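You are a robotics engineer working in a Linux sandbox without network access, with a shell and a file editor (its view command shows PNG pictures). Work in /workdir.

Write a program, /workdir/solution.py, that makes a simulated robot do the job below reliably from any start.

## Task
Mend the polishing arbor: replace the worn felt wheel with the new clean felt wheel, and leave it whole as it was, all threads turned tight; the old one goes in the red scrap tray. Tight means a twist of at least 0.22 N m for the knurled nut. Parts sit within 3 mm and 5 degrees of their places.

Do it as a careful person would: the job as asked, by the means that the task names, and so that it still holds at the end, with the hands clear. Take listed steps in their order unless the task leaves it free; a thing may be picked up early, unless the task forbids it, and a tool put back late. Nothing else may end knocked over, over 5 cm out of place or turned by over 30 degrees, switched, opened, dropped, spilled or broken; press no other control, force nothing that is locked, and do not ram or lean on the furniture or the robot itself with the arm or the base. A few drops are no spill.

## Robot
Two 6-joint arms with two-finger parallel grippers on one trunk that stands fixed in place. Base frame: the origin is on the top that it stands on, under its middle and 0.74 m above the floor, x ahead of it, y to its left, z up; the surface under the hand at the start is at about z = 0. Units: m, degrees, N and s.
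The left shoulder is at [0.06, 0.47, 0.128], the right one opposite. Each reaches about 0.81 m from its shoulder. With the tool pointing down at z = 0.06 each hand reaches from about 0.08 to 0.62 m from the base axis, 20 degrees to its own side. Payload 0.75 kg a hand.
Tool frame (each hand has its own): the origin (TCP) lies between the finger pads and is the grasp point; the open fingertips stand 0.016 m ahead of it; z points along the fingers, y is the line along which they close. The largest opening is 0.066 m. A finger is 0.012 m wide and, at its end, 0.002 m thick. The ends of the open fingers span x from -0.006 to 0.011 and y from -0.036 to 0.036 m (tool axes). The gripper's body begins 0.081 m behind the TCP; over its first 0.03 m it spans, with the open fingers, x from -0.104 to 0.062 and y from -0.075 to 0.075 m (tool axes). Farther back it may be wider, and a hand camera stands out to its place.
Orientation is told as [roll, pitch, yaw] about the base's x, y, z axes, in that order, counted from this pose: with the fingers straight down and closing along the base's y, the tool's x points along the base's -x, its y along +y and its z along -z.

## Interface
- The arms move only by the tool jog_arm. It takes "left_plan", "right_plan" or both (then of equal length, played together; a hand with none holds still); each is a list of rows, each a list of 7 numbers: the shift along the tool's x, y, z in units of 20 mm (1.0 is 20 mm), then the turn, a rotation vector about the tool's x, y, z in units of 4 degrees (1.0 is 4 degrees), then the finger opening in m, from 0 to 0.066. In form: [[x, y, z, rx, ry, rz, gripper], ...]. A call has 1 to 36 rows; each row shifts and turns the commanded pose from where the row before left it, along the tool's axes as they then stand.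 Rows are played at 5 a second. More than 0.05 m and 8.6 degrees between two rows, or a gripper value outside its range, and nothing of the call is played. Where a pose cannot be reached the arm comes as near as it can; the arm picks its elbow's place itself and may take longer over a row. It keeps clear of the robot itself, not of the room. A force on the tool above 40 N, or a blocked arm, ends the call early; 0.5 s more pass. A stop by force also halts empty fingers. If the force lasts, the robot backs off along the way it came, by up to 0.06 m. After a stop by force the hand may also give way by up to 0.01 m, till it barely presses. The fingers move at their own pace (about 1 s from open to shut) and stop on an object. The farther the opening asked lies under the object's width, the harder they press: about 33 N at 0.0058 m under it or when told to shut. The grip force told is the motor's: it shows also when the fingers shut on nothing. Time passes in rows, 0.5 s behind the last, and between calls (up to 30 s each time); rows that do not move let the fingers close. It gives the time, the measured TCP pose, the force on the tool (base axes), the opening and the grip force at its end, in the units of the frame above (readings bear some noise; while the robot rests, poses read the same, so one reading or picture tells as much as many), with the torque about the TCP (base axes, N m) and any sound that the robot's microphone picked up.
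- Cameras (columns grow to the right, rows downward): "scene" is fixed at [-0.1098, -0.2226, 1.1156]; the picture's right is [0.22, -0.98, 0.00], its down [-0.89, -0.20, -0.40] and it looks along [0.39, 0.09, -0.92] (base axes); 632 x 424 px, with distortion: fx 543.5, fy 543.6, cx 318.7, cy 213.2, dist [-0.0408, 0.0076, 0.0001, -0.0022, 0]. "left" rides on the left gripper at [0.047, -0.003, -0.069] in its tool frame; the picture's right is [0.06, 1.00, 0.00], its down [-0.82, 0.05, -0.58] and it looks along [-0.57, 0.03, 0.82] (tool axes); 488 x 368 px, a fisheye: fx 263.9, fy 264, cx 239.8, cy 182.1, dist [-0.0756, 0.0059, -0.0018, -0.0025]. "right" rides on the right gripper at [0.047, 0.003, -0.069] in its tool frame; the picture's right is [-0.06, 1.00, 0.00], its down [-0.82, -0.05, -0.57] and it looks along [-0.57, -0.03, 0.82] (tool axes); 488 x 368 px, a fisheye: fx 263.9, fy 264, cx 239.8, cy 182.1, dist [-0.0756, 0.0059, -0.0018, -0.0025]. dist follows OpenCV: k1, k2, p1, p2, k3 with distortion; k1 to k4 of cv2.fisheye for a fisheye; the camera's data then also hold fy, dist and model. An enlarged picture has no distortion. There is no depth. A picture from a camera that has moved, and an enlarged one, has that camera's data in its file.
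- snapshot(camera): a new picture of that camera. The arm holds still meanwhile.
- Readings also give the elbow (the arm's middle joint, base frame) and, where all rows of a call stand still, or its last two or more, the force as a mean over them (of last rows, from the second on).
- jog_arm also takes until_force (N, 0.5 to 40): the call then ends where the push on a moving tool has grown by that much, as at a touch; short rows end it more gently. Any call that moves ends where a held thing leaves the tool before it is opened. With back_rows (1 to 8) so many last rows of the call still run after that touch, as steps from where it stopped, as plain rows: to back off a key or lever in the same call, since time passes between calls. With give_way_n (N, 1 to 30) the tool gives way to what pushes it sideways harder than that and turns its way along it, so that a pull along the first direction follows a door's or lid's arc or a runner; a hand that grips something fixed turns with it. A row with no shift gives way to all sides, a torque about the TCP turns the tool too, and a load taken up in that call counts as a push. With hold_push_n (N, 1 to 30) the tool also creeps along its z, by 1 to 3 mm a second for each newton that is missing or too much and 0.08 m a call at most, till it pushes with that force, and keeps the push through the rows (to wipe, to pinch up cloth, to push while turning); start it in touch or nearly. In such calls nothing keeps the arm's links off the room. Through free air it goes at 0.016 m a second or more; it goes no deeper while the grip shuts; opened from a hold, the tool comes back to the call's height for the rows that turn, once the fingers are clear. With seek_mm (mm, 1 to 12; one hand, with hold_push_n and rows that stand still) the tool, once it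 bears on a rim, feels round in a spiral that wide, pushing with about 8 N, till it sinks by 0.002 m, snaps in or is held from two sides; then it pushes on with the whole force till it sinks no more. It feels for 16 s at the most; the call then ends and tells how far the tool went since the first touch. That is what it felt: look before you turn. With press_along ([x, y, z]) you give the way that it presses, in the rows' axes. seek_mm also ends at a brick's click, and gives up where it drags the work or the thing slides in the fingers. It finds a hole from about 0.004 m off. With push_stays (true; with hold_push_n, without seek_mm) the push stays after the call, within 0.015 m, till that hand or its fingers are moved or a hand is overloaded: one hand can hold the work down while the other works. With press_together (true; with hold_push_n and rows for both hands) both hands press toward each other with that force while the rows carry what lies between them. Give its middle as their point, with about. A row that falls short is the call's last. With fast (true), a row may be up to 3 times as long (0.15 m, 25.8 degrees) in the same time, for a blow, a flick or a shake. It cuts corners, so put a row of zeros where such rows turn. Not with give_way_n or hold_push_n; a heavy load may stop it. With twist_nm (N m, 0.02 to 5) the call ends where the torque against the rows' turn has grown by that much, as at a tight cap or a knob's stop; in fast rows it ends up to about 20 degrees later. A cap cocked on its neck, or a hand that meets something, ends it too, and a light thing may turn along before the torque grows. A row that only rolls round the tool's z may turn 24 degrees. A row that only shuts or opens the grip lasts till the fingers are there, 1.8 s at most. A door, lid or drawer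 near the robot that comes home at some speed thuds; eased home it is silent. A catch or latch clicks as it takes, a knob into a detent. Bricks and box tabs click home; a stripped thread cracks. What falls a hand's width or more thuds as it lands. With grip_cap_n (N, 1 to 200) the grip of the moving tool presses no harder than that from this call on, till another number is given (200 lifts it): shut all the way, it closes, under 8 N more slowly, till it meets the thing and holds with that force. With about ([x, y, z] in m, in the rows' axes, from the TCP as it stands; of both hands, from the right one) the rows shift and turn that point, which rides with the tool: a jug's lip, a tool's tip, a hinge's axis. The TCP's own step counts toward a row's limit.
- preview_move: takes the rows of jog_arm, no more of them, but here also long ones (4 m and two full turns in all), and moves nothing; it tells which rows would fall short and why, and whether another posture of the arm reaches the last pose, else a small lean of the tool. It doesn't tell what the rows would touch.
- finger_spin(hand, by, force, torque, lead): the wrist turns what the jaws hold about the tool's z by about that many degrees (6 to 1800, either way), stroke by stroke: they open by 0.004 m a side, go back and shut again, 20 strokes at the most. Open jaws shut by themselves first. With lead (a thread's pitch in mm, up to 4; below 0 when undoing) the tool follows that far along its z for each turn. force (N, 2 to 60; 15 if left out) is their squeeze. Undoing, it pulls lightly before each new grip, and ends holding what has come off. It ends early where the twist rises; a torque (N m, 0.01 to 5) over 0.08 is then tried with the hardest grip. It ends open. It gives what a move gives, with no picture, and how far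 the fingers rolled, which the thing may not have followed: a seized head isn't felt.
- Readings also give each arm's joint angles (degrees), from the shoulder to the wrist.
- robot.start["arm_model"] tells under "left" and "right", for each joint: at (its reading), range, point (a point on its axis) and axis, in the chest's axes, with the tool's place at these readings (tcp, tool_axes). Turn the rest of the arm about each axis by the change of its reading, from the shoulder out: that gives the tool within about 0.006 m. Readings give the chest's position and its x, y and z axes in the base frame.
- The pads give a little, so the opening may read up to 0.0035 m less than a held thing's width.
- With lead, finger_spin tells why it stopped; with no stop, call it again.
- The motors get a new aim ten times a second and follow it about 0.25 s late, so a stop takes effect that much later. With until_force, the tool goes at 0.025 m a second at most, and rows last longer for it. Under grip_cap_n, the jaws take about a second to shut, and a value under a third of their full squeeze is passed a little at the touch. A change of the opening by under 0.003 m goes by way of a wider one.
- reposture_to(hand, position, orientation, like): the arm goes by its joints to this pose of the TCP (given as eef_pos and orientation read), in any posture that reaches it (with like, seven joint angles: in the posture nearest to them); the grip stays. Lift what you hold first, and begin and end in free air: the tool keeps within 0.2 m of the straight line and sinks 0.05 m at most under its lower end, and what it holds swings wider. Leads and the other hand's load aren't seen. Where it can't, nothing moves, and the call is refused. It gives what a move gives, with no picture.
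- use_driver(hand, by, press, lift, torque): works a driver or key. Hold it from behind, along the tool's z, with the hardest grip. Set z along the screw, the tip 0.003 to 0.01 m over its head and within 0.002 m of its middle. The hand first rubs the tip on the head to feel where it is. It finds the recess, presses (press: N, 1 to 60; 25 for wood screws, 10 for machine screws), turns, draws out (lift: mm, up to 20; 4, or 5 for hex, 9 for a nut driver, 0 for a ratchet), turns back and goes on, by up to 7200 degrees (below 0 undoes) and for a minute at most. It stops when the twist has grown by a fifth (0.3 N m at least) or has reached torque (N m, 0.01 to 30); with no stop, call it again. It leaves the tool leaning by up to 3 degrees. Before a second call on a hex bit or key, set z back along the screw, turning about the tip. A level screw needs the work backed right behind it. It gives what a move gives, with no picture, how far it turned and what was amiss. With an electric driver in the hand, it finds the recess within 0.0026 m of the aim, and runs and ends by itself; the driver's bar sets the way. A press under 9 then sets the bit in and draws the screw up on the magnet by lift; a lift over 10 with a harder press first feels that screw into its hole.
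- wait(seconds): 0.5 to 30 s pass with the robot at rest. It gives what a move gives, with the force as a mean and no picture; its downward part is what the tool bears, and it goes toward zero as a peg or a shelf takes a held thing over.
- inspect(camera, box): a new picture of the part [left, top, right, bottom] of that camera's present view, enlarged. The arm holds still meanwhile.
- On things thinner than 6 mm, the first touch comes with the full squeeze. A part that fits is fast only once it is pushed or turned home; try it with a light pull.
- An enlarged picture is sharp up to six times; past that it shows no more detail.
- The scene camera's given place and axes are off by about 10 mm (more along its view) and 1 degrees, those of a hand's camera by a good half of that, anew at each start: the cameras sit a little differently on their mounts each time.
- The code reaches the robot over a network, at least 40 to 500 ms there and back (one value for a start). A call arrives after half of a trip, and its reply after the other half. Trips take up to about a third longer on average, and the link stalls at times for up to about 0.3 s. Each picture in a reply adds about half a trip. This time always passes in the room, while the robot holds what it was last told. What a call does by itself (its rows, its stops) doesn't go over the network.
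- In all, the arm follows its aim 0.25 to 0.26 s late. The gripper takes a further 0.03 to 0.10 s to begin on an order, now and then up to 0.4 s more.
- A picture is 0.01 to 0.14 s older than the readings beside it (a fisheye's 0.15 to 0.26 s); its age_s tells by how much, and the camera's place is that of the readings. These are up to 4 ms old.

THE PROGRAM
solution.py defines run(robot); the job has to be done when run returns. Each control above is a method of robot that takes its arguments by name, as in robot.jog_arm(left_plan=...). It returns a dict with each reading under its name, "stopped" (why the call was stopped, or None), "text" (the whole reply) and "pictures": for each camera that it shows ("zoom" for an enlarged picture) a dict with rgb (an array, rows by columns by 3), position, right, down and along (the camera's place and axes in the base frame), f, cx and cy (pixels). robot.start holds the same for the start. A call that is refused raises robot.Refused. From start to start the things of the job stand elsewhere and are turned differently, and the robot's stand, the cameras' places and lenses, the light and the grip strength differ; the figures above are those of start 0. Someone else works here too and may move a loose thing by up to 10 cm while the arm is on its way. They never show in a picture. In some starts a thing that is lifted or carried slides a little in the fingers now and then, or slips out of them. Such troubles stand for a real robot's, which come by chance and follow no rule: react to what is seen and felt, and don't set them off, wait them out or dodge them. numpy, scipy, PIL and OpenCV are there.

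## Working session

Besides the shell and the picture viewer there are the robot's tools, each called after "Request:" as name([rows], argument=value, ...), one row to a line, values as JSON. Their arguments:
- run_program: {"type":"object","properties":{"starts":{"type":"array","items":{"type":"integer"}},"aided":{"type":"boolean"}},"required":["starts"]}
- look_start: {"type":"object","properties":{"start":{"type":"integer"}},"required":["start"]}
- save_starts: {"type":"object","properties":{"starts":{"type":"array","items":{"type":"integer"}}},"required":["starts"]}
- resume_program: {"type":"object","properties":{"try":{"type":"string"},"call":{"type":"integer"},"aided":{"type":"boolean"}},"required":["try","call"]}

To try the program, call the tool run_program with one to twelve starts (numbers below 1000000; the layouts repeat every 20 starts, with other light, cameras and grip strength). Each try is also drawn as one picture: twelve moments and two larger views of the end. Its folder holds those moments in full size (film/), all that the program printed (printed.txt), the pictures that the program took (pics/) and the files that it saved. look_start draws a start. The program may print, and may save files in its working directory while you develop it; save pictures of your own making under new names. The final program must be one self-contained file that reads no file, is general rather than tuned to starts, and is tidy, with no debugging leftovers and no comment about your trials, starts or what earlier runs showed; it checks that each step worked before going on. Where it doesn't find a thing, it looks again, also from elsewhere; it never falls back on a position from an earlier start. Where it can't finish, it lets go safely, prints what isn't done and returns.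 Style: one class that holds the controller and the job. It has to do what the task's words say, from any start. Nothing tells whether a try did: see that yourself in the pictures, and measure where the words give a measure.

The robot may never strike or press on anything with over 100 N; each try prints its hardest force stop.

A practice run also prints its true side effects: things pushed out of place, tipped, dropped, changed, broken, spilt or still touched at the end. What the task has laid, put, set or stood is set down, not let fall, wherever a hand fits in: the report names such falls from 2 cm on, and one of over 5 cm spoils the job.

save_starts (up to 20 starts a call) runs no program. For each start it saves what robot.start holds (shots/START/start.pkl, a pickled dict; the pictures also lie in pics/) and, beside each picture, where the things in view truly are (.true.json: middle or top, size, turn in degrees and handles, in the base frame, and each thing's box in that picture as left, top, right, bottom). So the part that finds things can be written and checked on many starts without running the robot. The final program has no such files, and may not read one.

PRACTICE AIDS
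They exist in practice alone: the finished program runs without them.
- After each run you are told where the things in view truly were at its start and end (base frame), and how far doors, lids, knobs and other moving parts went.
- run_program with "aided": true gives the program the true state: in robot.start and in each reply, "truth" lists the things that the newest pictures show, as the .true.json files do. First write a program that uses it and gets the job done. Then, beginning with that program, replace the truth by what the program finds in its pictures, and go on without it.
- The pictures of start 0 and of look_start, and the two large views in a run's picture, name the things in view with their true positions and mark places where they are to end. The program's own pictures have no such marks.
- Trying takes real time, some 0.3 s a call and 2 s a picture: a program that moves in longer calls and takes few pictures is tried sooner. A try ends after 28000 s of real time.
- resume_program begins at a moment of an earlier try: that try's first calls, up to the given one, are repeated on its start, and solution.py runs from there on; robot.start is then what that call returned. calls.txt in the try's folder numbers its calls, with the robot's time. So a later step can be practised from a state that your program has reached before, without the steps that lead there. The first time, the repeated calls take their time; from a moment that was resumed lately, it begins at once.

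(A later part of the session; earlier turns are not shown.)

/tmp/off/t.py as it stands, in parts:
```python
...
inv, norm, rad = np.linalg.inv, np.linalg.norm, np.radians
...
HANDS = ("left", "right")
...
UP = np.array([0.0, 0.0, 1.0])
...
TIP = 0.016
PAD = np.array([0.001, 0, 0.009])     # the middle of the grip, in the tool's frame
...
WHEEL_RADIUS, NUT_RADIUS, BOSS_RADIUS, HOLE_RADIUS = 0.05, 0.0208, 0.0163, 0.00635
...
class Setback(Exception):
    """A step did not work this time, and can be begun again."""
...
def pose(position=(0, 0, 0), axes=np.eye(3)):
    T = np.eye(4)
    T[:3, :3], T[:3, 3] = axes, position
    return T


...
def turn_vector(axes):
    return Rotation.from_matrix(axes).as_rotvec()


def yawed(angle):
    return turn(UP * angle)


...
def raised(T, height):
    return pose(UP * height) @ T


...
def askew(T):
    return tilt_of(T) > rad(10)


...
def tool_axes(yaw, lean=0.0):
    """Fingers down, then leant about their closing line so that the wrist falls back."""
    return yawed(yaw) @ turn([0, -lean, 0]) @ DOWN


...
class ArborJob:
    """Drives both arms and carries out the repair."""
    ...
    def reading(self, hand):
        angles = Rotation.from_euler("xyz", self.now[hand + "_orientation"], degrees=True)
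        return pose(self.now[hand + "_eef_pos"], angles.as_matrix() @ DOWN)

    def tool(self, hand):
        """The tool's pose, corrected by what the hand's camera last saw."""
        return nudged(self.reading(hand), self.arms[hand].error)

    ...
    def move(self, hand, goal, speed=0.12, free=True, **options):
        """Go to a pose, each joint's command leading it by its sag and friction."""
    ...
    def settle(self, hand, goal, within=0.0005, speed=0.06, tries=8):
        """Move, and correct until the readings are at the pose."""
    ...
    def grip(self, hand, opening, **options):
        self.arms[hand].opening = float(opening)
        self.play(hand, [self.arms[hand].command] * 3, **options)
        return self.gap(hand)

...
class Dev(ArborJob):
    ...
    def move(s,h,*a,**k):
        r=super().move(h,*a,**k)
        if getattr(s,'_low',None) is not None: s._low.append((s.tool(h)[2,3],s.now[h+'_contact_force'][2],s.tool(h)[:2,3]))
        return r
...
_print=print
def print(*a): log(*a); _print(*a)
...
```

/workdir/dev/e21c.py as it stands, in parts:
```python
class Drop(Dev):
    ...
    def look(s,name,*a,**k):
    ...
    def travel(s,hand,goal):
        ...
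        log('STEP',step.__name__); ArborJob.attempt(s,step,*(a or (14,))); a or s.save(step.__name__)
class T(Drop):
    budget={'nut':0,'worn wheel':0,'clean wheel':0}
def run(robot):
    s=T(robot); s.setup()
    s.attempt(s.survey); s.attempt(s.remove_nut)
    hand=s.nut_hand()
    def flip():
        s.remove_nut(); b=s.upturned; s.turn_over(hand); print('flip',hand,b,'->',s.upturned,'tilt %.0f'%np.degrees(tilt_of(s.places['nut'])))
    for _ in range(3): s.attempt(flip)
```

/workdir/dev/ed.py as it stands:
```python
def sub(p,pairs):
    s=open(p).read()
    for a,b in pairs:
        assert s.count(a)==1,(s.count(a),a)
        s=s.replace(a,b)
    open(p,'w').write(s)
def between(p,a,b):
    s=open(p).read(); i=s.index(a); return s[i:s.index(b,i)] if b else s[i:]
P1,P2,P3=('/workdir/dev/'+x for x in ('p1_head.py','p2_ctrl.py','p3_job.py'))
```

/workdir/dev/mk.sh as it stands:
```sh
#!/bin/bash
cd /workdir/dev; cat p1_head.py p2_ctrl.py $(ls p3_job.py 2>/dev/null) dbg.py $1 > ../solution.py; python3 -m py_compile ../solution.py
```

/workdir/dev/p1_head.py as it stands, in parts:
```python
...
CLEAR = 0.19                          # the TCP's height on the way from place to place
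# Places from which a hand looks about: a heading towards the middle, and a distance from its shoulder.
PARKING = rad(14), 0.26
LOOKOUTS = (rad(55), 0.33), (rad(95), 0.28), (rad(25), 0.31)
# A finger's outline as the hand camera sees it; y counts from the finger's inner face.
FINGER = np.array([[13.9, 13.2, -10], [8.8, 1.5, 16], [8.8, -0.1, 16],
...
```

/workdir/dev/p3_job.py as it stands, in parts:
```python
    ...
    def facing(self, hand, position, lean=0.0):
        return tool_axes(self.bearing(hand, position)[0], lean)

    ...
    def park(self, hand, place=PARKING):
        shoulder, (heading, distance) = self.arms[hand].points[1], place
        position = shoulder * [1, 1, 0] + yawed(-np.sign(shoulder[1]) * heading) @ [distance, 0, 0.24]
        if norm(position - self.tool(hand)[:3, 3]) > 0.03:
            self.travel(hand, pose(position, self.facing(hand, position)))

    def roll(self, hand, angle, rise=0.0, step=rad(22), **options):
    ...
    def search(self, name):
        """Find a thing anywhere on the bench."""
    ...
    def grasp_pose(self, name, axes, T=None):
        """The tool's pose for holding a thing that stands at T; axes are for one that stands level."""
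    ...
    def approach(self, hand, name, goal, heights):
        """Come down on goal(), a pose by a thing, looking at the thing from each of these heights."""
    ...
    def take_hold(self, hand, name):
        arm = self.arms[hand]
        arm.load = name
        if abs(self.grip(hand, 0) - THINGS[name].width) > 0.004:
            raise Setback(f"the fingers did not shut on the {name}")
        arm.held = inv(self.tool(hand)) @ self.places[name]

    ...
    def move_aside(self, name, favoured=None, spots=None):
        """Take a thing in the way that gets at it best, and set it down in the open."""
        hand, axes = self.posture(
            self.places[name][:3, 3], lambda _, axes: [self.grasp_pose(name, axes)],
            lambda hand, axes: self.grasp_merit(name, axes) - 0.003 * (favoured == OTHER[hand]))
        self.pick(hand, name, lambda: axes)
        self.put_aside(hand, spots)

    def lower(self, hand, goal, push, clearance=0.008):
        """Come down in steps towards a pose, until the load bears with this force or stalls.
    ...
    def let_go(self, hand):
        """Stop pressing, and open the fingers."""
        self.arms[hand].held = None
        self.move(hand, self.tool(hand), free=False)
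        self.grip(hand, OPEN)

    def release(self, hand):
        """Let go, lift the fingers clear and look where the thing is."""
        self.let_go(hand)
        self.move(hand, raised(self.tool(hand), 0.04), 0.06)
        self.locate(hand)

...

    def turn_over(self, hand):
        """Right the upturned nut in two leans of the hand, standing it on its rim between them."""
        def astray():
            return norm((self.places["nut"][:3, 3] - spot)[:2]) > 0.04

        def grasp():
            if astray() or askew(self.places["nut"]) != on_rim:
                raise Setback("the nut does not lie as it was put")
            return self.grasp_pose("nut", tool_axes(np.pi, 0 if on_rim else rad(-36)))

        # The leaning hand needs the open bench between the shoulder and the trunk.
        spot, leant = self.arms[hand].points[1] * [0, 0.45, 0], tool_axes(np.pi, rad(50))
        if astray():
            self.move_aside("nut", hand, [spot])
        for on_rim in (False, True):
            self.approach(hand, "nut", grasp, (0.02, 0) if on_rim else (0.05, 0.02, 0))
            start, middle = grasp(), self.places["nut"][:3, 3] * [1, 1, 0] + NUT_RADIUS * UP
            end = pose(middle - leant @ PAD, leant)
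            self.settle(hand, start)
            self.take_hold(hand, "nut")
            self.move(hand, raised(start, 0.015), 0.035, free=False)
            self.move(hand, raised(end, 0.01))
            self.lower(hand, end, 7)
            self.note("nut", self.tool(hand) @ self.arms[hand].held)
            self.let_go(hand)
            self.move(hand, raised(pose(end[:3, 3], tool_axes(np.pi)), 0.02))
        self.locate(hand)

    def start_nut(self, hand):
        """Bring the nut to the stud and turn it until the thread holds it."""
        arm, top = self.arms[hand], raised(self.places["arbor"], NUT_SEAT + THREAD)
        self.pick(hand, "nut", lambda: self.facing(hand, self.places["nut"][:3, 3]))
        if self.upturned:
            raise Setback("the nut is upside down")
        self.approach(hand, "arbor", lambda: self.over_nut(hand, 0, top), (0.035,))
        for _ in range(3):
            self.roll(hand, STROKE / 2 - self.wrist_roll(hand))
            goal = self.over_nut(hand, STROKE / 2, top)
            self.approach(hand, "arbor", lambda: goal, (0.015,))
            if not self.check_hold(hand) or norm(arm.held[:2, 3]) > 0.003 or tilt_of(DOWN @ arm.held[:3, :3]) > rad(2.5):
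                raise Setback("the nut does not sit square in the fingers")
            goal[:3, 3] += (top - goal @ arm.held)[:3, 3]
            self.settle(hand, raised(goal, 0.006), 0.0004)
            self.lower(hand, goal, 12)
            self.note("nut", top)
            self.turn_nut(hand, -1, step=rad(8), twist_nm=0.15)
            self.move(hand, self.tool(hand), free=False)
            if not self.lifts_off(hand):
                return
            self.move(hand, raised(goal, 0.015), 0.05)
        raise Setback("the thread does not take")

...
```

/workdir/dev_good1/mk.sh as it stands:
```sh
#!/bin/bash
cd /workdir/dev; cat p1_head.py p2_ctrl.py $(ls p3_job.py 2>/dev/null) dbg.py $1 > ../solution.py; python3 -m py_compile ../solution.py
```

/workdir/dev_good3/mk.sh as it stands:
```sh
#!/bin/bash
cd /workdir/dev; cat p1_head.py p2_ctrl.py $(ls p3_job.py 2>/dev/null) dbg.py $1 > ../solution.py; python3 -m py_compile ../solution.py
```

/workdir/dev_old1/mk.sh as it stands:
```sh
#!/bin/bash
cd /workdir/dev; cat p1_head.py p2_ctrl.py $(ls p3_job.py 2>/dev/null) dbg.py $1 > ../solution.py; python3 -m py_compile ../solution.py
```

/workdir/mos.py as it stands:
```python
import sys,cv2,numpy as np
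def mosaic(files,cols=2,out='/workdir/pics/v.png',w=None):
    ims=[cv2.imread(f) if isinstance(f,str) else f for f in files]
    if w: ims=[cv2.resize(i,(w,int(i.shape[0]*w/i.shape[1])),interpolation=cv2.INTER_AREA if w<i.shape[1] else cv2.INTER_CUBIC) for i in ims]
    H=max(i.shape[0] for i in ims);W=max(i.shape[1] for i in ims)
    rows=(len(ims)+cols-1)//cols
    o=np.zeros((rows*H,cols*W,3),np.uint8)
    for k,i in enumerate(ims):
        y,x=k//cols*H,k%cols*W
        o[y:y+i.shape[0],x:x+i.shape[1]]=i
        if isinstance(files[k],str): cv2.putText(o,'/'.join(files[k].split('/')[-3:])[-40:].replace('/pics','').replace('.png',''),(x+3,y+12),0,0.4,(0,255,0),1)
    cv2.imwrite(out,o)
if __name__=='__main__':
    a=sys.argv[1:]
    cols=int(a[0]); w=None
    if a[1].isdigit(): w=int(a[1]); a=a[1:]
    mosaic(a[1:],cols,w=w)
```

View /workdir/pics/v.png

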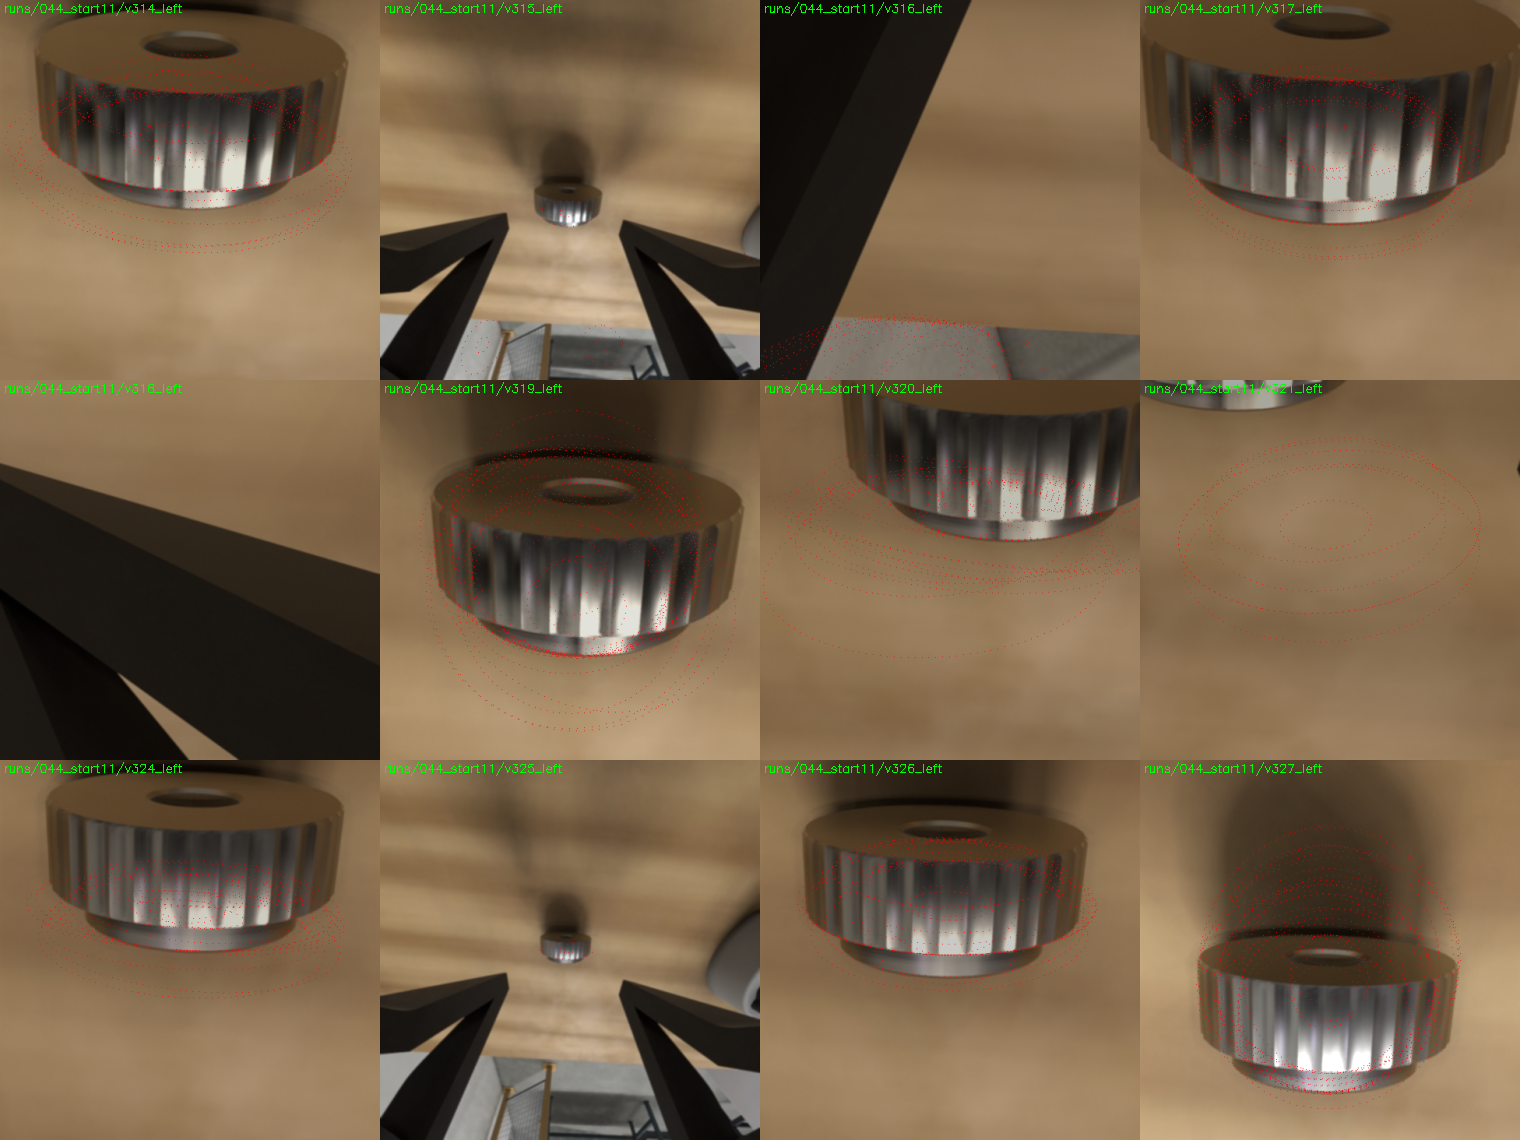

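```bash
cd /workdir/dev; python3 - <<'EOF'
from ed import *
old=between(P3,'    def turn_over(self, hand):','    def start_nut')
new='''    def turn_over(self, hand):
        """Right the upturned nut: stand it on its rim with a lean of the hand, then tip it over."""
        def astray():
            return norm((self.places["nut"][:3, 3] - spot)[:2]) > 0.04 or askew(self.places["nut"])

        def grasp():
            if astray():
                raise Setback("the nut does not lie as it was put")
            return self.grasp_pose("nut", tool_axes(np.pi, rad(-36)))

        # The leaning hand needs the open bench between the shoulder and the trunk.
        spot, leant = self.arms[hand].points[1] * [0, 0.45, 0], tool_axes(np.pi, rad(50))
        if astray():
            self.move_aside("nut", hand, [spot])
        self.approach(hand, "nut", grasp, (0.05, 0.02, 0))
        start, middle = grasp(), self.places["nut"][:3, 3] + NUT_RADIUS * UP
        end = pose(middle - leant @ PAD, leant)
        self.settle(hand, start)
        self.take_hold(hand, "nut")
        self.move(hand, raised(start, 0.015), 0.035, free=False)
        self.move(hand, raised(end, 0.01))
        self.lower(hand, end, 7)
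        self.let_go(hand)

        behind, beyond = (pose(middle * [1, 1, 0] + [x, 0, TIP + 0.028], tool_axes(np.pi))
                          for x in (-0.04, 0.015))
        self.move(hand, raised(behind, 0.03))
        self.grip(hand, NUT_RADIUS)
        self.move(hand, behind, 0.06)
        self.move(hand, beyond, 0.03, free=False)
        self.release(hand)

'''
sub(P3,[(old,new),
('''        shoulder, (heading, distance) = self.arms[hand].points[1], place
        position = shoulder * [1, 1, 0] + yawed(-np.sign(shoulder[1]) * heading) @ [distance, 0, 0.24]
        if norm(position - self.tool(hand)[:3, 3]) > 0.03:
            self.travel(hand, pose(position, self.facing(hand, position)))
''','''        shoulder, (heading, distance, swing) = self.arms[hand].points[1], place
        inwards = -np.sign(shoulder[1])
        position = shoulder * [1, 1, 0] + yawed(inwards * heading) @ [distance, 0, 0.24]
        if norm(position - self.tool(hand)[:3, 3]) > 0.03:
            self.travel(hand, pose(position, yawed(inwards * swing) @ self.facing(hand, position)))
''')])
sub(P1,[('''# Places from which a hand looks about: a heading towards the middle, and a distance from its shoulder.
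PARKING = rad(14), 0.26
LOOKOUTS = (rad(55), 0.33), (rad(95), 0.28), (rad(25), 0.31)
''','''# Places from which a hand looks about: a heading towards the middle, a distance from its
# shoulder, and how much farther round its camera faces.
PARKING = rad(14), 0.26, 0
LOOKOUTS = ((rad(55), 0.33, 0), (rad(95), 0.28, 0), (rad(25), 0.31, 0),
            (rad(45), 0.36, rad(80)), (rad(70), 0.28, rad(100)), (rad(80), 0.34, rad(-75)))
''')])
EOF
sed -i 's/for _ in range(3): s.attempt(flip)/for _ in range(4): s.attempt(flip)\n    s.search2(hand)/' e21c.py
python3 - <<'EOF'
s=open('e21c.py').read()
s=s.replace("class T(Drop):\n","class T(Drop):\n    def search2(s,hand):\n        for h in HANDS: s.park(h)\n        for h in HANDS:\n            for p in LOOKOUTS[2:]:\n                s.park(h,p); v=s.look(h); print('lookout',h,v.n,s.now[h+'_eef_pos'],s.now[h+'_orientation'])\n            s.park(h)\n")
open('e21c.py','w').write(s)
EOF
./mk.sh e21c.py
```

```text
(no output)
```

Request:
run_program(starts=[0,2,5,11,217,224], aided=true)

```text
start 0: the program crashed; ended at 284 s after 181 calls; force stops 0; side effects: none; picture: runs/045_start0/film.png
truly, at the start (base frame, m): clean felt wheel middle [0.128, 0.16, 0.022], turned -9.0 degrees; knurled nut middle [0.305, 0.12, 0.126], turned -90.0 degrees; worn felt wheel middle [0.305, 0.12, 0.095], turned -90.0 degrees; felt scrap top [0.31, -0.11, 0.004], turned -93.0 degrees; leaflet middle [0.537, 0.221, 0.133], turned -86.0 degrees
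truly, at the end (base frame, m): clean felt wheel middle [0.128, 0.16, 0.022], turned -9.0 degrees; knurled nut middle [-0.033, 0.137, 0.009], turned -147.0 degrees; worn felt wheel middle [0.305, 0.12, 0.095], turned -90.0 degrees; felt scrap top [0.31, -0.11, 0.004], turned -93.0 degrees; red scrap tray middle [0.31, -0.11, 0.015], turned -93.0 degrees
Setback: the nut slipped out of the fingers.
Setback: the nut does not lie as it was put.
Setback: the hand was stopped on its way.
Setback: the hand was stopped on its way.
Setback: the hand was stopped on its way.
Traceback (most recent call last):
  File "solution.py", line 1528, in run
    for _ in range(4): s.attempt(flip)
                       ~~~~~~~~~^^^^^^
  File "solution.py", line 1513, in attempt
    log('STEP',step.__name__); ArborJob.attempt(s,step,*(a or (14,))); a or s.save(step.__name__)
                               ~~~~~~~~~~~~~~~~^^^^^^^^^^^^^^^^^^^^^^
  File "solution.py", line 1362, in attempt
    return step()
  File "solution.py", line 1527, in flip
    s.remove_nut(); b=s.upturned; s.turn_over(hand); print('flip',hand,b,'->',s.upturned,'tilt %.0f'%np.degrees(tilt_of(s.places['nut'])))
                                  ~~~~~~~~~~~^^^^^^
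  File "solution.py", line 1142, in turn_over
    self.move_aside("nut", hand, [spot])
    ~~~~~~~~~~~~~~~^^^^^^^^^^^^^^^^^^^^^
  File "solution.py", line 1024, in move_aside
    self.pick(hand, name, lambda: axes)
    ~~~~~~~~~^^^^^^^^^^^^^^^^^^^^^^^^^^
  File "solution.py", line 1011, in pick
    self.approach(hand, name, goal, (0.07, 0.03, 0))
    ~~~~~~~~~~~~~^^^^^^^^^^^^^^^^^^^^^^^^^^^^^^^^^^^
  File "solution.py", line 972, in approach
    self.travel(hand, raised(aim, heights[stage] + extra))
    ~~~~~~~~~~~^^^^^^^^^^^^^^^^^^^^^^^^^^^^^^^^^^^^^^^^^^^
  File "solution.py", line 1511, in travel
    super().travel(hand,goal)
    ~~~~~~~~~~~~~~^^^^^^^^^^^
  File "solution.py", line 756, in travel
    raise (Setback if self.knocks < 4 else Trouble)("the hand was stopped on its way")
<run_path>.Trouble: the hand was stopped on its way

start 2: the program ran to its end; ended at 680 s after 364 calls; force stops 0; side effects: none; picture: runs/045_start2/film.png
truly, at the start (base frame, m): clean felt wheel middle [0.218, 0.199, 0.022], turned -32.0 degrees; knurled nut middle [0.305, -0.03, 0.126], turned -90.0 degrees; worn felt wheel middle [0.305, -0.03, 0.095], turned -90.0 degrees; felt scrap top [0.31, -0.26, 0.004], turned -93.0 degrees; red scrap tray middle [0.31, -0.26, 0.015], turned -93.0 degrees; leaflet middle [0.578, -0.105, 0.133], turned -83.0 degrees
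truly, at the end (base frame, m): clean felt wheel middle [0.218, 0.199, 0.022], turned -32.0 degrees; knurled nut middle [0.051, -0.23, 0.009], turned -79.0 degrees; worn felt wheel middle [0.305, -0.03, 0.095], turned -90.0 degrees; felt scrap top [0.31, -0.26, 0.004], turned -93.0 degrees; red scrap tray middle [0.31, -0.26, 0.015], turned -93.0 degrees; leaflet middle [0.578, -0.105, 0.133], turned -83.0 degrees
flip right False -> True tilt 1
flip right True -> False tilt 1
Setback: the nut slipped out of the fingers.
flip right False -> True tilt 1
flip right True -> False tilt 1
lookout left 341 [0.3409, 0.3391, 0.2382] [-0.2, 0.3, -24.9]
lookout left 344 [0.3143, 0.2146, 0.2407] [0.2, 0.3, -124.8]
lookout left 347 [0.1548, 0.2074, 0.2414] [0.3, 0.7, -169.8]
lookout left 350 [0.12, 0.1347, 0.24] [0.3, -0.5, -5.3]
lookout right 354 [0.3418, -0.3397, 0.2395] [1.9, 1.7, 21.5]
lookout right 357 [0.3133, -0.2134, 0.2408] [0.9, -2.0, 121.5]
lookout right 360 [0.1571, -0.2068, 0.244] [-1.5, -1.7, 166.5]
lookout right 363 [0.1175, -0.1353, 0.2399] [0.9, 1.6, 1.4]

start 5: the program ran to its end; ended at 615 s after 340 calls; force stops 0; side effects: none; picture: runs/045_start5/film.png
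truly, at the start (base frame, m): clean felt wheel middle [0.23, 0.154, 0.022], turned -129.0 degrees; knurled nut middle [0.205, -0.03, 0.126], turned -90.0 degrees; worn felt wheel middle [0.205, -0.03, 0.095], turned -90.0 degrees; felt scrap top [0.21, -0.26, 0.004], turned -93.0 degrees; leaflet middle [0.46, 0.096, 0.133], turned -80.0 degrees; red scrap tray middle [0.21, -0.26, 0.015], turned -93.0 degrees
truly, at the end (base frame, m): clean felt wheel middle [0.23, 0.154, 0.022], turned -129.0 degrees; knurled nut middle [0.057, -0.222, 0.009], turned -77.0 degrees; worn felt wheel middle [0.205, -0.03, 0.095], turned -90.0 degrees; felt scrap top [0.21, -0.26, 0.004], turned -93.0 degrees; red scrap tray middle [0.21, -0.26, 0.015], turned -93.0 degrees; leaflet middle [0.46, 0.096, 0.133], turned -80.0 degrees
flip right False -> True tilt 1
flip right True -> False tilt 1
Setback: the nut slipped out of the fingers.
flip right False -> True tilt 1
flip right True -> False tilt 1
lookout left 317 [0.3414, 0.34, 0.2372] [0.1, 0.4, -25.0]
lookout left 320 [0.313, 0.2147, 0.2385] [0.1, 0.2, -125.0]
lookout left 323 [0.1553, 0.2051, 0.2424] [0.3, 0.6, -169.8]
lookout left 326 [0.12, 0.1366, 0.2396] [0.2, -0.6, -5.3]
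lookout right 330 [0.3402, -0.3391, 0.2389] [2.2, 1.6, 24.2]
lookout right 333 [0.314, -0.2138, 0.242] [0.9, -2.1, 124.2]
lookout right 336 [0.1555, -0.2059, 0.2471] [-1.7, -1.6, 169.3]
lookout right 339 [0.1186, -0.134, 0.2427] [1.1, 1.5, 4.3]

start 11: the program ran to its end; ended at 702 s after 424 calls; force stops 0; side effects: none; picture: runs/045_start11/film.png
truly, at the start (base frame, m): clean felt wheel middle [0.185, 0.279, 0.022], turned 170.0 degrees; knurled nut middle [0.205, 0.07, 0.126], turned -90.0 degrees; worn felt wheel middle [0.205, 0.07, 0.095], turned -90.0 degrees; felt scrap top [0.21, -0.16, 0.004], turned -93.0 degrees; red scrap tray middle [0.21, -0.16, 0.015], turned -93.0 degrees; leaflet middle [0.487, 0.118, 0.133], turned -93.0 degrees
truly, at the end (base frame, m): clean felt wheel middle [0.185, 0.279, 0.022], turned 170.0 degrees; knurled nut middle [0.031, 0.196, 0.009], turned -136.0 degrees; worn felt wheel middle [0.205, 0.07, 0.095], turned -90.0 degrees; felt scrap top [0.21, -0.16, 0.004], turned -93.0 degrees; red scrap tray middle [0.21, -0.16, 0.015], turned -93.0 degrees; leaflet middle [0.487, 0.118, 0.133], turned -93.0 degrees
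flip left False -> True tilt 1
flip left True -> False tilt 0
flip left False -> True tilt 1
flip left True -> False tilt 1
lookout left 401 [0.3392, 0.3379, 0.2439] [1.5, 1.6, -22.6]
lookout left 404 [0.3128, 0.213, 0.243] [-1.9, 2.1, -122.3]
lookout left 407 [0.1532, 0.2049, 0.2445] [-2.4, 0.0, -167.4]
lookout left 410 [0.118, 0.1339, 0.2397] [3.2, 0.7, -2.4]
lookout right 414 [0.3338, -0.336, 0.2399] [1.7, -0.6, 24.4]
lookout right 417 [0.3126, -0.215, 0.2412] [-0.3, -0.3, 124.7]
lookout right 420 [0.1554, -0.2063, 0.2425] [-0.4, 0.4, 170.1]
lookout right 423 [0.1182, -0.1364, 0.2395] [-0.3, -0.5, 4.9]

start 217: the program ran to its end; ended at 769 s after 459 calls; force stops 0; side effects: none; picture: runs/045_start217/film.png
truly, at the start (base frame, m): clean felt wheel middle [0.174, 0.263, 0.022], turned 39.0 degrees; knurled nut middle [0.255, 0.02, 0.126], turned -90.0 degrees; worn felt wheel middle [0.255, 0.02, 0.095], turned -90.0 degrees; felt scrap top [0.26, -0.21, 0.004], turned -93.0 degrees; red scrap tray middle [0.26, -0.21, 0.015], turned -93.0 degrees; leaflet middle [0.558, -0.056, 0.133], turned -100.0 degrees
truly, at the end (base frame, m): clean felt wheel middle [0.174, 0.263, 0.022], turned 39.0 degrees; knurled nut middle [0.023, 0.186, 0.009], turned -137.0 degrees; worn felt wheel middle [0.255, 0.02, 0.095], turned -90.0 degrees; felt scrap top [0.26, -0.21, 0.004], turned -93.0 degrees; red scrap tray middle [0.26, -0.21, 0.015], turned -93.0 degrees
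flip left False -> True tilt 1
Setback: the nut does not lie as it was put.
flip left True -> False tilt 1
flip left False -> True tilt 1
Setback: the nut slipped out of the fingers.
flip left True -> False tilt 0
lookout left 436 [0.3391, 0.3377, 0.2412] [1.3, 1.2, -23.1]
lookout left 439 [0.3133, 0.2137, 0.2423] [-1.0, 1.3, -123.2]
lookout left 442 [0.1547, 0.2053, 0.2465] [-1.1, 0.4, -168.0]
lookout left 445 [0.1159, 0.1356, 0.2391] [1.8, 0.4, -3.3]
lookout right 449 [0.3419, -0.3412, 0.2377] [0.1, 0.5, 25.0]
lookout right 452 [0.3142, -0.2143, 0.2394] [0.0, 0.2, 124.7]
lookout right 455 [0.1557, -0.2065, 0.2425] [-0.4, 0.6, 170.1]
lookout right 458 [0.1211, -0.1361, 0.2377] [-0.5, -0.3, 5.1]

start 224: the program ran to its end; ended at 611 s after 359 calls; force stops 0; side effects: none; picture: runs/045_start224/film.png
truly, at the start (base frame, m): clean felt wheel middle [0.318, 0.204, 0.022], turned -82.0 degrees; knurled nut middle [0.305, 0.02, 0.126], turned -90.0 degrees; worn felt wheel middle [0.305, 0.02, 0.095], turned -90.0 degrees; felt scrap top [0.31, -0.21, 0.004], turned -93.0 degrees; red scrap tray middle [0.31, -0.21, 0.015], turned -93.0 degrees; leaflet middle [0.567, 0.08, 0.133], turned -91.0 degrees
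truly, at the end (base frame, m): clean felt wheel middle [0.318, 0.204, 0.022], turned -82.0 degrees; knurled nut middle [0.059, 0.194, 0.009], turned 136.0 degrees; worn felt wheel middle [0.305, 0.02, 0.095], turned -90.0 degrees; felt scrap top [0.31, -0.21, 0.004], turned -93.0 degrees; red scrap tray middle [0.31, -0.21, 0.015], turned -93.0 degrees; leaflet middle [0.567, 0.08, 0.133], turned -91.0 degrees
flip left False -> True tilt 1
flip left True -> False tilt 1
flip left False -> True tilt 1
flip left True -> False tilt 1
lookout left 336 [0.3398, 0.3412, 0.2386] [1.2, -0.9, -23.5]
lookout left 339 [0.3131, 0.214, 0.2407] [0.7, 1.8, -123.3]
lookout left 342 [0.1553, 0.2047, 0.2415] [-0.2, 2.0, -168.3]
lookout left 345 [0.1196, 0.1364, 0.2369] [1.5, -1.7, -3.4]
lookout right 349 [0.3408, -0.3388, 0.239] [0.1, 0.2, 24.9]
lookout right 352 [0.3144, -0.2138, 0.2404] [0.2, 0.2, 124.9]
lookout right 355 [0.1545, -0.2067, 0.2422] [-0.3, 0.7, 170.0]
lookout right 358 [0.121, -0.1368, 0.2391] [-0.3, -0.6, 5.1]
```

```bash
cd /workdir; grep -v "CREEP\|== saved\|fit v" runs/045_start0/log.txt | sed -e "s/.*'centre': \(\[[^]]*\]\).*'tilt': \([0-9]*\).*/   T \1 \2/" | tail -34 | cut -c1-420; python3 mos.py 4 380 runs/045_start5/v3{17,20,23,26,30,33,36,39}_*.png
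```

```text
#142 222s jog_ar l 2  [ -3.  206.3  38.7] [-6.6, 38.2, 169.9] F [3.1, 5.7, 1.3] M 0.03 g 0.0659 0.1 
NOTE nut [  1.9 206.4   3.3] tilt 3.1 yaw 101.5  
   T [-0.008, 0.209, 0.009] 0
NOTE nut [  1.  205.8   4.3] tilt 0.7 yaw 102.3  
   T [-0.008, 0.209, 0.009] 0
#154 235s jog_ar l 3  [ -5.4 206.4  20.6] [-3.6, 37.3, 171.5] F [4.1, 2.3, 2.7] M -0.1 g 0.041 32.6 
#155 237s jog_ar l 3  [ -4.4 209.2  33.2] [-4.0, 37.4, 171.6] F [0.4, -0.6, -7.7] M -0.11 g 0.041 32.6 
#156 241s jog_ar l 18  [  8.  203.8  38.2] [-2.8, -43.6, 175.9] F [1.7, -5.6, -4.0] M -0.05 g 0.0 24.6 stopped in row 18 (left hand): the held thing left the tool; the commanded pose is now the measured one
Setback: the nut slipped out of the fingers.
RECOVER
#158 244s jog_ar l 3  [  7.8 200.4  41.3] [-1.1, -43.4, 175.0] F [0.2, -0.3, -4.2] M -0.08 g 0.0662 0.1 
#159 245s jog_ar l 5  [  7.7 197.3  84.5] [1.3, -43.1, 173.7] F [-0.8, 0.6, -5.1] M 0.17 g 0.0662 0.1 
NOTE nut [-21.7 198.6  -3.9] tilt 4.5 yaw 102.2  
   T [-0.025, 0.2, 0.009] 0
#162 250s jog_ar l 6  [  7.4 199.8 189.7] [2.0, -42.8, 173.1] F [0.1, -1.0, -5.5] M 0.21 g 0.0662 0.0 
#163 254s jog_ar l 16  [-30.5 202.6 188.2] [3.1, 37.7, 175.9] F [4.7, 4.7, -2.4] M -0.1 g 0.0662 0.0 
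#164 256s jog_ar l 7  [-28.3 197.3  64.2] [3.2, 37.4, 176.2] F [-1.3, -0.4, 3.4] M 0.16 g 0.0662 0.1 
#171 269s jog_ar l 2  [-26.6 201.  100.6] [1.8, 37.3, 174.9] F [0.0, 0.5, -5.9] M -0.11 g 0.0662 0.1 
NOTE nut [-18.8 133.3   2.4] tilt 2.4 yaw 95.8  
   T [-0.033, 0.137, 0.009] 0
Setback: the nut does not lie as it was put.
RECOVER
#176 276s jog_ar l 5  [-28.4 201.9 186.2] [1.4, 37.2, 174.4] F [0.7, -0.2, -5.9] M -0.07 g 0.0662 0.1 
#177 280s jog_ar l 17  [-21.9 131.  191. ] [2.4, 2.7, -109.5] F [-2.5, -10.2, 3.4] M 0.03 g 0.0662 0.0 
#178 281s jog_ar l 6  [-21.6 130.4 179.8] [2.4, 2.1, -109.6] F [-1.0, -1.1, 3.8] M 0.01 g 0.0662 0.1 left hand out of reach, approached as far as the arm can: row 2 (row 2: the arm would meet the robot's body; short by 0.023 m and 0.0 degrees)
Setback: the hand was stopped on its way.
RECOVER
#179 282s jog_ar l 5  [-21.5 130.4 179.6] [2.4, 2.1, -109.6] F [-0.6, -1.2, 3.7] M 0.04 g 0.0662 0.1 left hand out of reach, approached as far as the arm can: row 1 (row 1: the arm would meet the robot's body; short by 0.021 m and 1.0 degrees)
Setback: the hand was stopped on its way.
RECOVER
#180 283s jog_ar l 5  [-21.4 130.6 177.9] [2.4, 2.1, -109.6] F [-0.7, -1.4, 3.1] M 0.0 g 0.0662 0.1 left hand out of reach, approached as far as the arm can: row 1 (row 1: the arm would meet the robot's body; short by 0.02 m and 1.0 degrees)
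Setback: the hand was stopped on its way.
RECOVER
#181 284s jog_ar l 5  [-21.3 130.6 177.5] [2.4, 2.1, -109.6] F [-1.4, -1.3, 2.7] M 0.01 g 0.0662 0.0 left hand out of reach, approached as far as the arm can: row 1 (row 1: the arm would meet the robot's body; short by 0.02 m and 1.0 degrees)
```

View /workdir/pics/v.png

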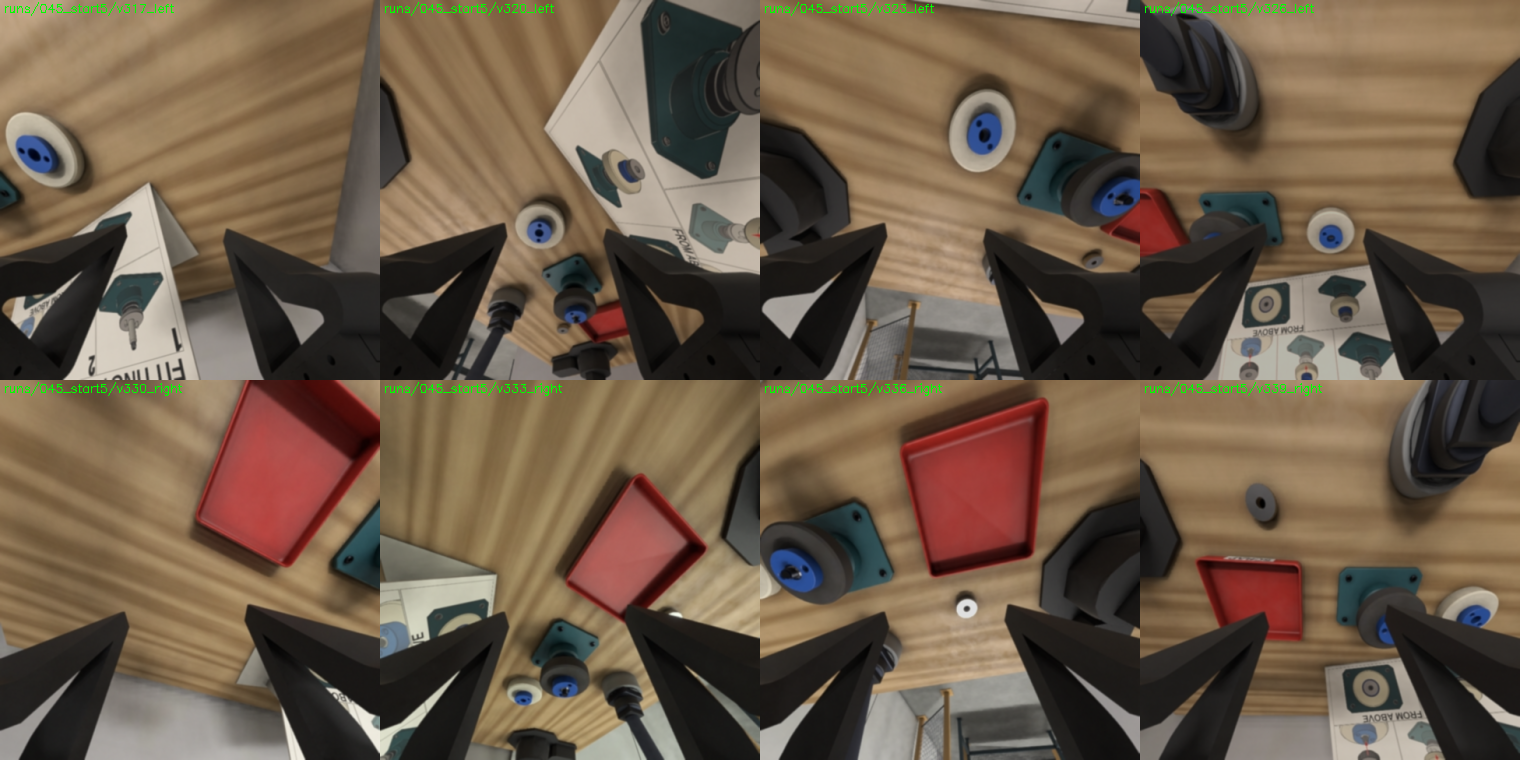

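```bash
cd /workdir/dev; cat > e22.py <<'EOF'
import re
def run(robot):
    s=ArborJob(robot); out=[]
    hand='left'; here=s.reading(hand)
    def rows(Ts):
        r=[];c=here
        for T in Ts:
            st=inv(c)@T; r.append([*map(float,st[:3,3]/0.02),*map(float,turn_vector(st[:3,:3])/rad(4)),0.066]); c=T
        return r
    n=0
    for phi,z,swing,lean in product((0,35,70,105),(0.02,0.10,0.19),(0,-50,50,-90,90),(0,24)):
        u=np.array([np.cos(rad(phi)),np.sin(rad(phi)),0]); 
        ax=yawed(rad(swing))@s.facing(hand,u*0.12,rad(lean))
        Ts=[pose(u*0.25+UP*0.25,s.facing(hand,u*0.25)),pose(u*0.22+UP*z,ax)]+[pose(u*d+UP*z,ax) for d in np.arange(0.21,0.0,-0.01)]
        try: t=robot.preview_move(left_plan=rows(Ts))['text']
        except robot.Refused as e: t='REFUSED '+str(e)
        if n<2: _print(t[:700])
        n+=1
        out.append((phi,z,swing,lean,Ts,t))
    pickle.dump(out,open('probe.pkl','wb'))
EOF
./mk.sh e22.py
```

```text
(no output)
```

Request:
run_program(starts=[0], aided=true)

```text
start 0: the program ran to its end; ended at 19 s after 120 calls; force stops 0; side effects: none; picture: runs/046_start0/film.png
truly, at the start (base frame, m): clean felt wheel middle [0.128, 0.16, 0.022], turned -9.0 degrees; knurled nut middle [0.305, 0.12, 0.126], turned -90.0 degrees; worn felt wheel middle [0.305, 0.12, 0.095], turned -90.0 degrees; felt scrap top [0.31, -0.11, 0.004], turned -93.0 degrees; leaflet middle [0.537, 0.221, 0.133], turned -86.0 degrees
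truly, at the end (base frame, m): clean felt wheel middle [0.128, 0.16, 0.022], turned -9.0 degrees; knurled nut middle [0.305, 0.12, 0.126], turned -90.0 degrees; worn felt wheel middle [0.305, 0.12, 0.095], turned -90.0 degrees; felt scrap top [0.31, -0.11, 0.004], turned -93.0 degrees; leaflet middle [0.537, 0.221, 0.133], turned -86.0 degrees
left hand would fall short: row 14, 15, 16, 17, 18, 19, 20, 21, 22, 23 (row 14: the arm would meet the robot's body; short by 0.004 m and 0.0 degrees; no clear posture reaches the last pose from here)
left hand would fall short: row 14, 15, 16, 17, 18, 19, 20, 21, 22, 23 (row 14: the arm would meet the robot's body; short by 0.007 m and 0.0 degrees; no clear posture reaches the last pose from here)
```

```bash
cd /workdir; python3 - <<'EOF'
import pickle,re,numpy as np
out=pickle.load(open('runs/046_start0/probe.pkl','rb'))
from collections import defaultdict
tab=defaultdict(list); L=[]
for phi,z,sw,lean,Ts,t in out:
    m=re.search(r'\(row (\d+): ([^;]*); short by ([\d.]+) m',t)
    if not m: tab[phi,z,lean].append('  none'); continue
    r=int(m[1]); T=Ts[r-1]; d=np.hypot(*T[:2,3])+float(m[3]); why=m[2]
    tab[phi,z,lean].append('%5.0f%s'%(d*1e3,'b' if 'body' in why else '?'))
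    if 'body' in why and r>2:
        T=T.copy(); T[:2,3]*=d/np.hypot(*T[:2,3]); L.append((phi,z,sw,lean,T))
    elif 'body' not in why: print(why)
for k,v in tab.items(): print(k,' '.join(v))
pickle.dump(L,open('/tmp/L.pkl','wb'))
EOF
```

```text
(0, 0.02, 0)   104b    96b    79b   119b    78b
(0, 0.02, 24)   107b    85b   100b    58b   121b
(0, 0.1, 0)    68b    55b    47b    94b    52b
(0, 0.1, 24)    69b    61b    66b    31b    89b
(0, 0.19, 0)    39b    18b   none    65b    24b
(0, 0.19, 24)    38b    15b    38b   none    62b
(35, 0.02, 0)   105b   117b   108b    92b    77b
(35, 0.02, 24)    96b    61b   116b    66b   100b
(35, 0.1, 0)    70b    84b    69b    88b    53b
(35, 0.1, 24)    68b    34b    86b    44b    74b
(35, 0.19, 0)    45b   none    22b    68b    25b
(35, 0.19, 24)    33b   none    60b   none    61b
(70, 0.02, 0)   110b   104b   109b   109b   110b
(70, 0.02, 24)    64b    71b   101b   104b   117b
(70, 0.1, 0)    50b   110b    84b    75b    77b
(70, 0.1, 24)    40b    50b    70b    71b    98b
(70, 0.19, 0)    47b    92b    59b    42b    29b
(70, 0.19, 24)    29b   none    61b   none    70b
(105, 0.02, 0)   124b   110b    96b   109b   109b
(105, 0.02, 24)    81b   106b    72b   122b   101b
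(105, 0.1, 0)   138b    88b    73b   100b   101b
(105, 0.1, 24)    74b    71b    44b   100b    79b
(105, 0.19, 0)   132b    75b    82b    90b    92b
(105, 0.19, 24)    19b    43b    58b    74b    92b
```

```bash
cd /workdir; python3 - <<'EOF'
import pickle,numpy as np
L=pickle.load(open('/tmp/L.pkl','rb'))
BODY=np.array([(-0.104,-0.075,-0.25),(0.075,0.075,-0.06)])
def dist(T,P):
    p=(P-T[:3,3])@T[:3,:3]; return np.linalg.norm(p-np.clip(p,*BODY),axis=1).min()
for name,P in dict(low=[[0,0,z] for z in (.05,.1,.15)],a=[[0,0,z] for z in (.05,.1,.15,.2,.25,.3)],b=[[-.02,0,z] for z in (.05,.1,.15,.2,.25,.3)],c=[[0,0,.1],[0,0,.15],[-.04,0,.2],[-.04,0,.3]]).items():
    P=np.array(P,float)
    for z in (.02,.1,.19):
        d=np.array([dist(T,P) for ph,zz,sw,le,T in L if zz==z])*1e3
        print(name,z,'min %.0f med %.0f max %.0f'%(d.min(),np.median(d),d.max()),np.sort(d)[-5:].round())
EOF
python3 mos.py 1 900 start0/pics/000_scene.png
```

```text
low 0.02 min 0 med 11 max 37 [31. 31. 33. 34. 37.]
low 0.1 min 0 med 11 max 41 [30. 31. 31. 31. 41.]
low 0.19 min 72 med 100 max 119 [103. 106. 108. 115. 119.]
a 0.02 min 0 med 11 max 37 [31. 31. 33. 34. 37.]
a 0.1 min 0 med 0 max 19 [12. 12. 13. 16. 19.]
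a 0.19 min 0 med 0 max 11 [ 0.  3.  5.  5. 11.]
b 0.02 min 0 med 19 max 51 [38. 39. 45. 48. 51.]
b 0.1 min 0 med 0 max 21 [17. 17. 18. 20. 21.]
b 0.19 min 0 med 0 max 16 [ 0.  8. 10. 10. 16.]
c 0.02 min 0 med 10 max 37 [30. 31. 31. 34. 37.]
c 0.1 min 0 med 5 max 24 [16. 17. 19. 19. 24.]
c 0.19 min 0 med 0 max 21 [ 8. 13. 15. 15. 21.]
```

View /workdir/runs/045_start0/film.png

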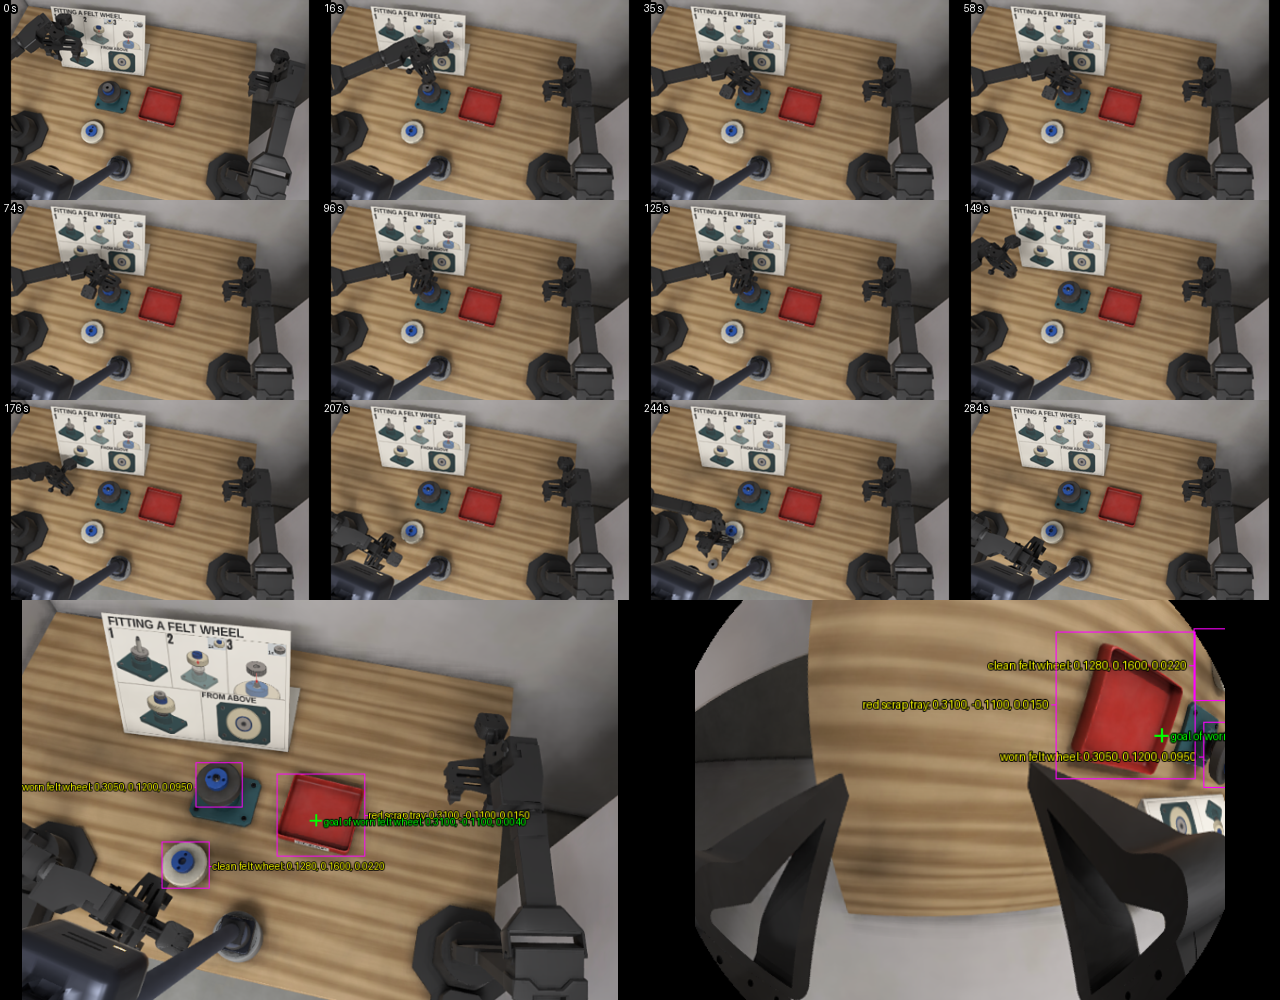

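```bash
cd /workdir/dev; cat > e22.py <<'EOF'
import re
def run(robot):
    s=ArborJob(robot); out=[]
    hand='left'; here=s.reading(hand); sh=s.arms[hand].points[1]*[1,1,0]
    def rows(Ts):
        r=[];c=here
        for T in Ts:
            st=inv(c)@T; r.append([*map(float,st[:3,3]/0.02),*map(float,turn_vector(st[:3,:3])/rad(4)),0.066]); c=T
        return r
    for phi,z,lean in product((-20,-70,-110),(0.02,0.09,0.19),(-20,0,20)):
      o=[]
      for swing in (0,-50,50,-90,90):
        u=np.array([np.cos(rad(phi)),np.sin(rad(phi)),0]); 
        ax=yawed(rad(swing))@s.facing(hand,sh+u*0.12,rad(lean))
        Ts=[pose(sh+u*0.3+UP*0.25,s.facing(hand,sh+u*0.25)),pose(sh+u*0.3+UP*z,ax)]+[pose(sh+u*d+UP*z,ax) for d in np.arange(0.29,0.04,-0.01)]
        t=robot.preview_move(left_plan=rows(Ts))['text']
        m=re.search(r'\(row (\d+): ([^;]*); short by ([\d.]+) m',t)
        o.append('%4.0f %-12s'%(1e3*(norm((Ts[int(m[1])-1][:3,3]-sh)[:2])+float(m[3])),m[2][-12:]) if m else 'none')
      _print(phi,z,lean,*o)
EOF
./mk.sh e22.py
```

```text
(no output)
```

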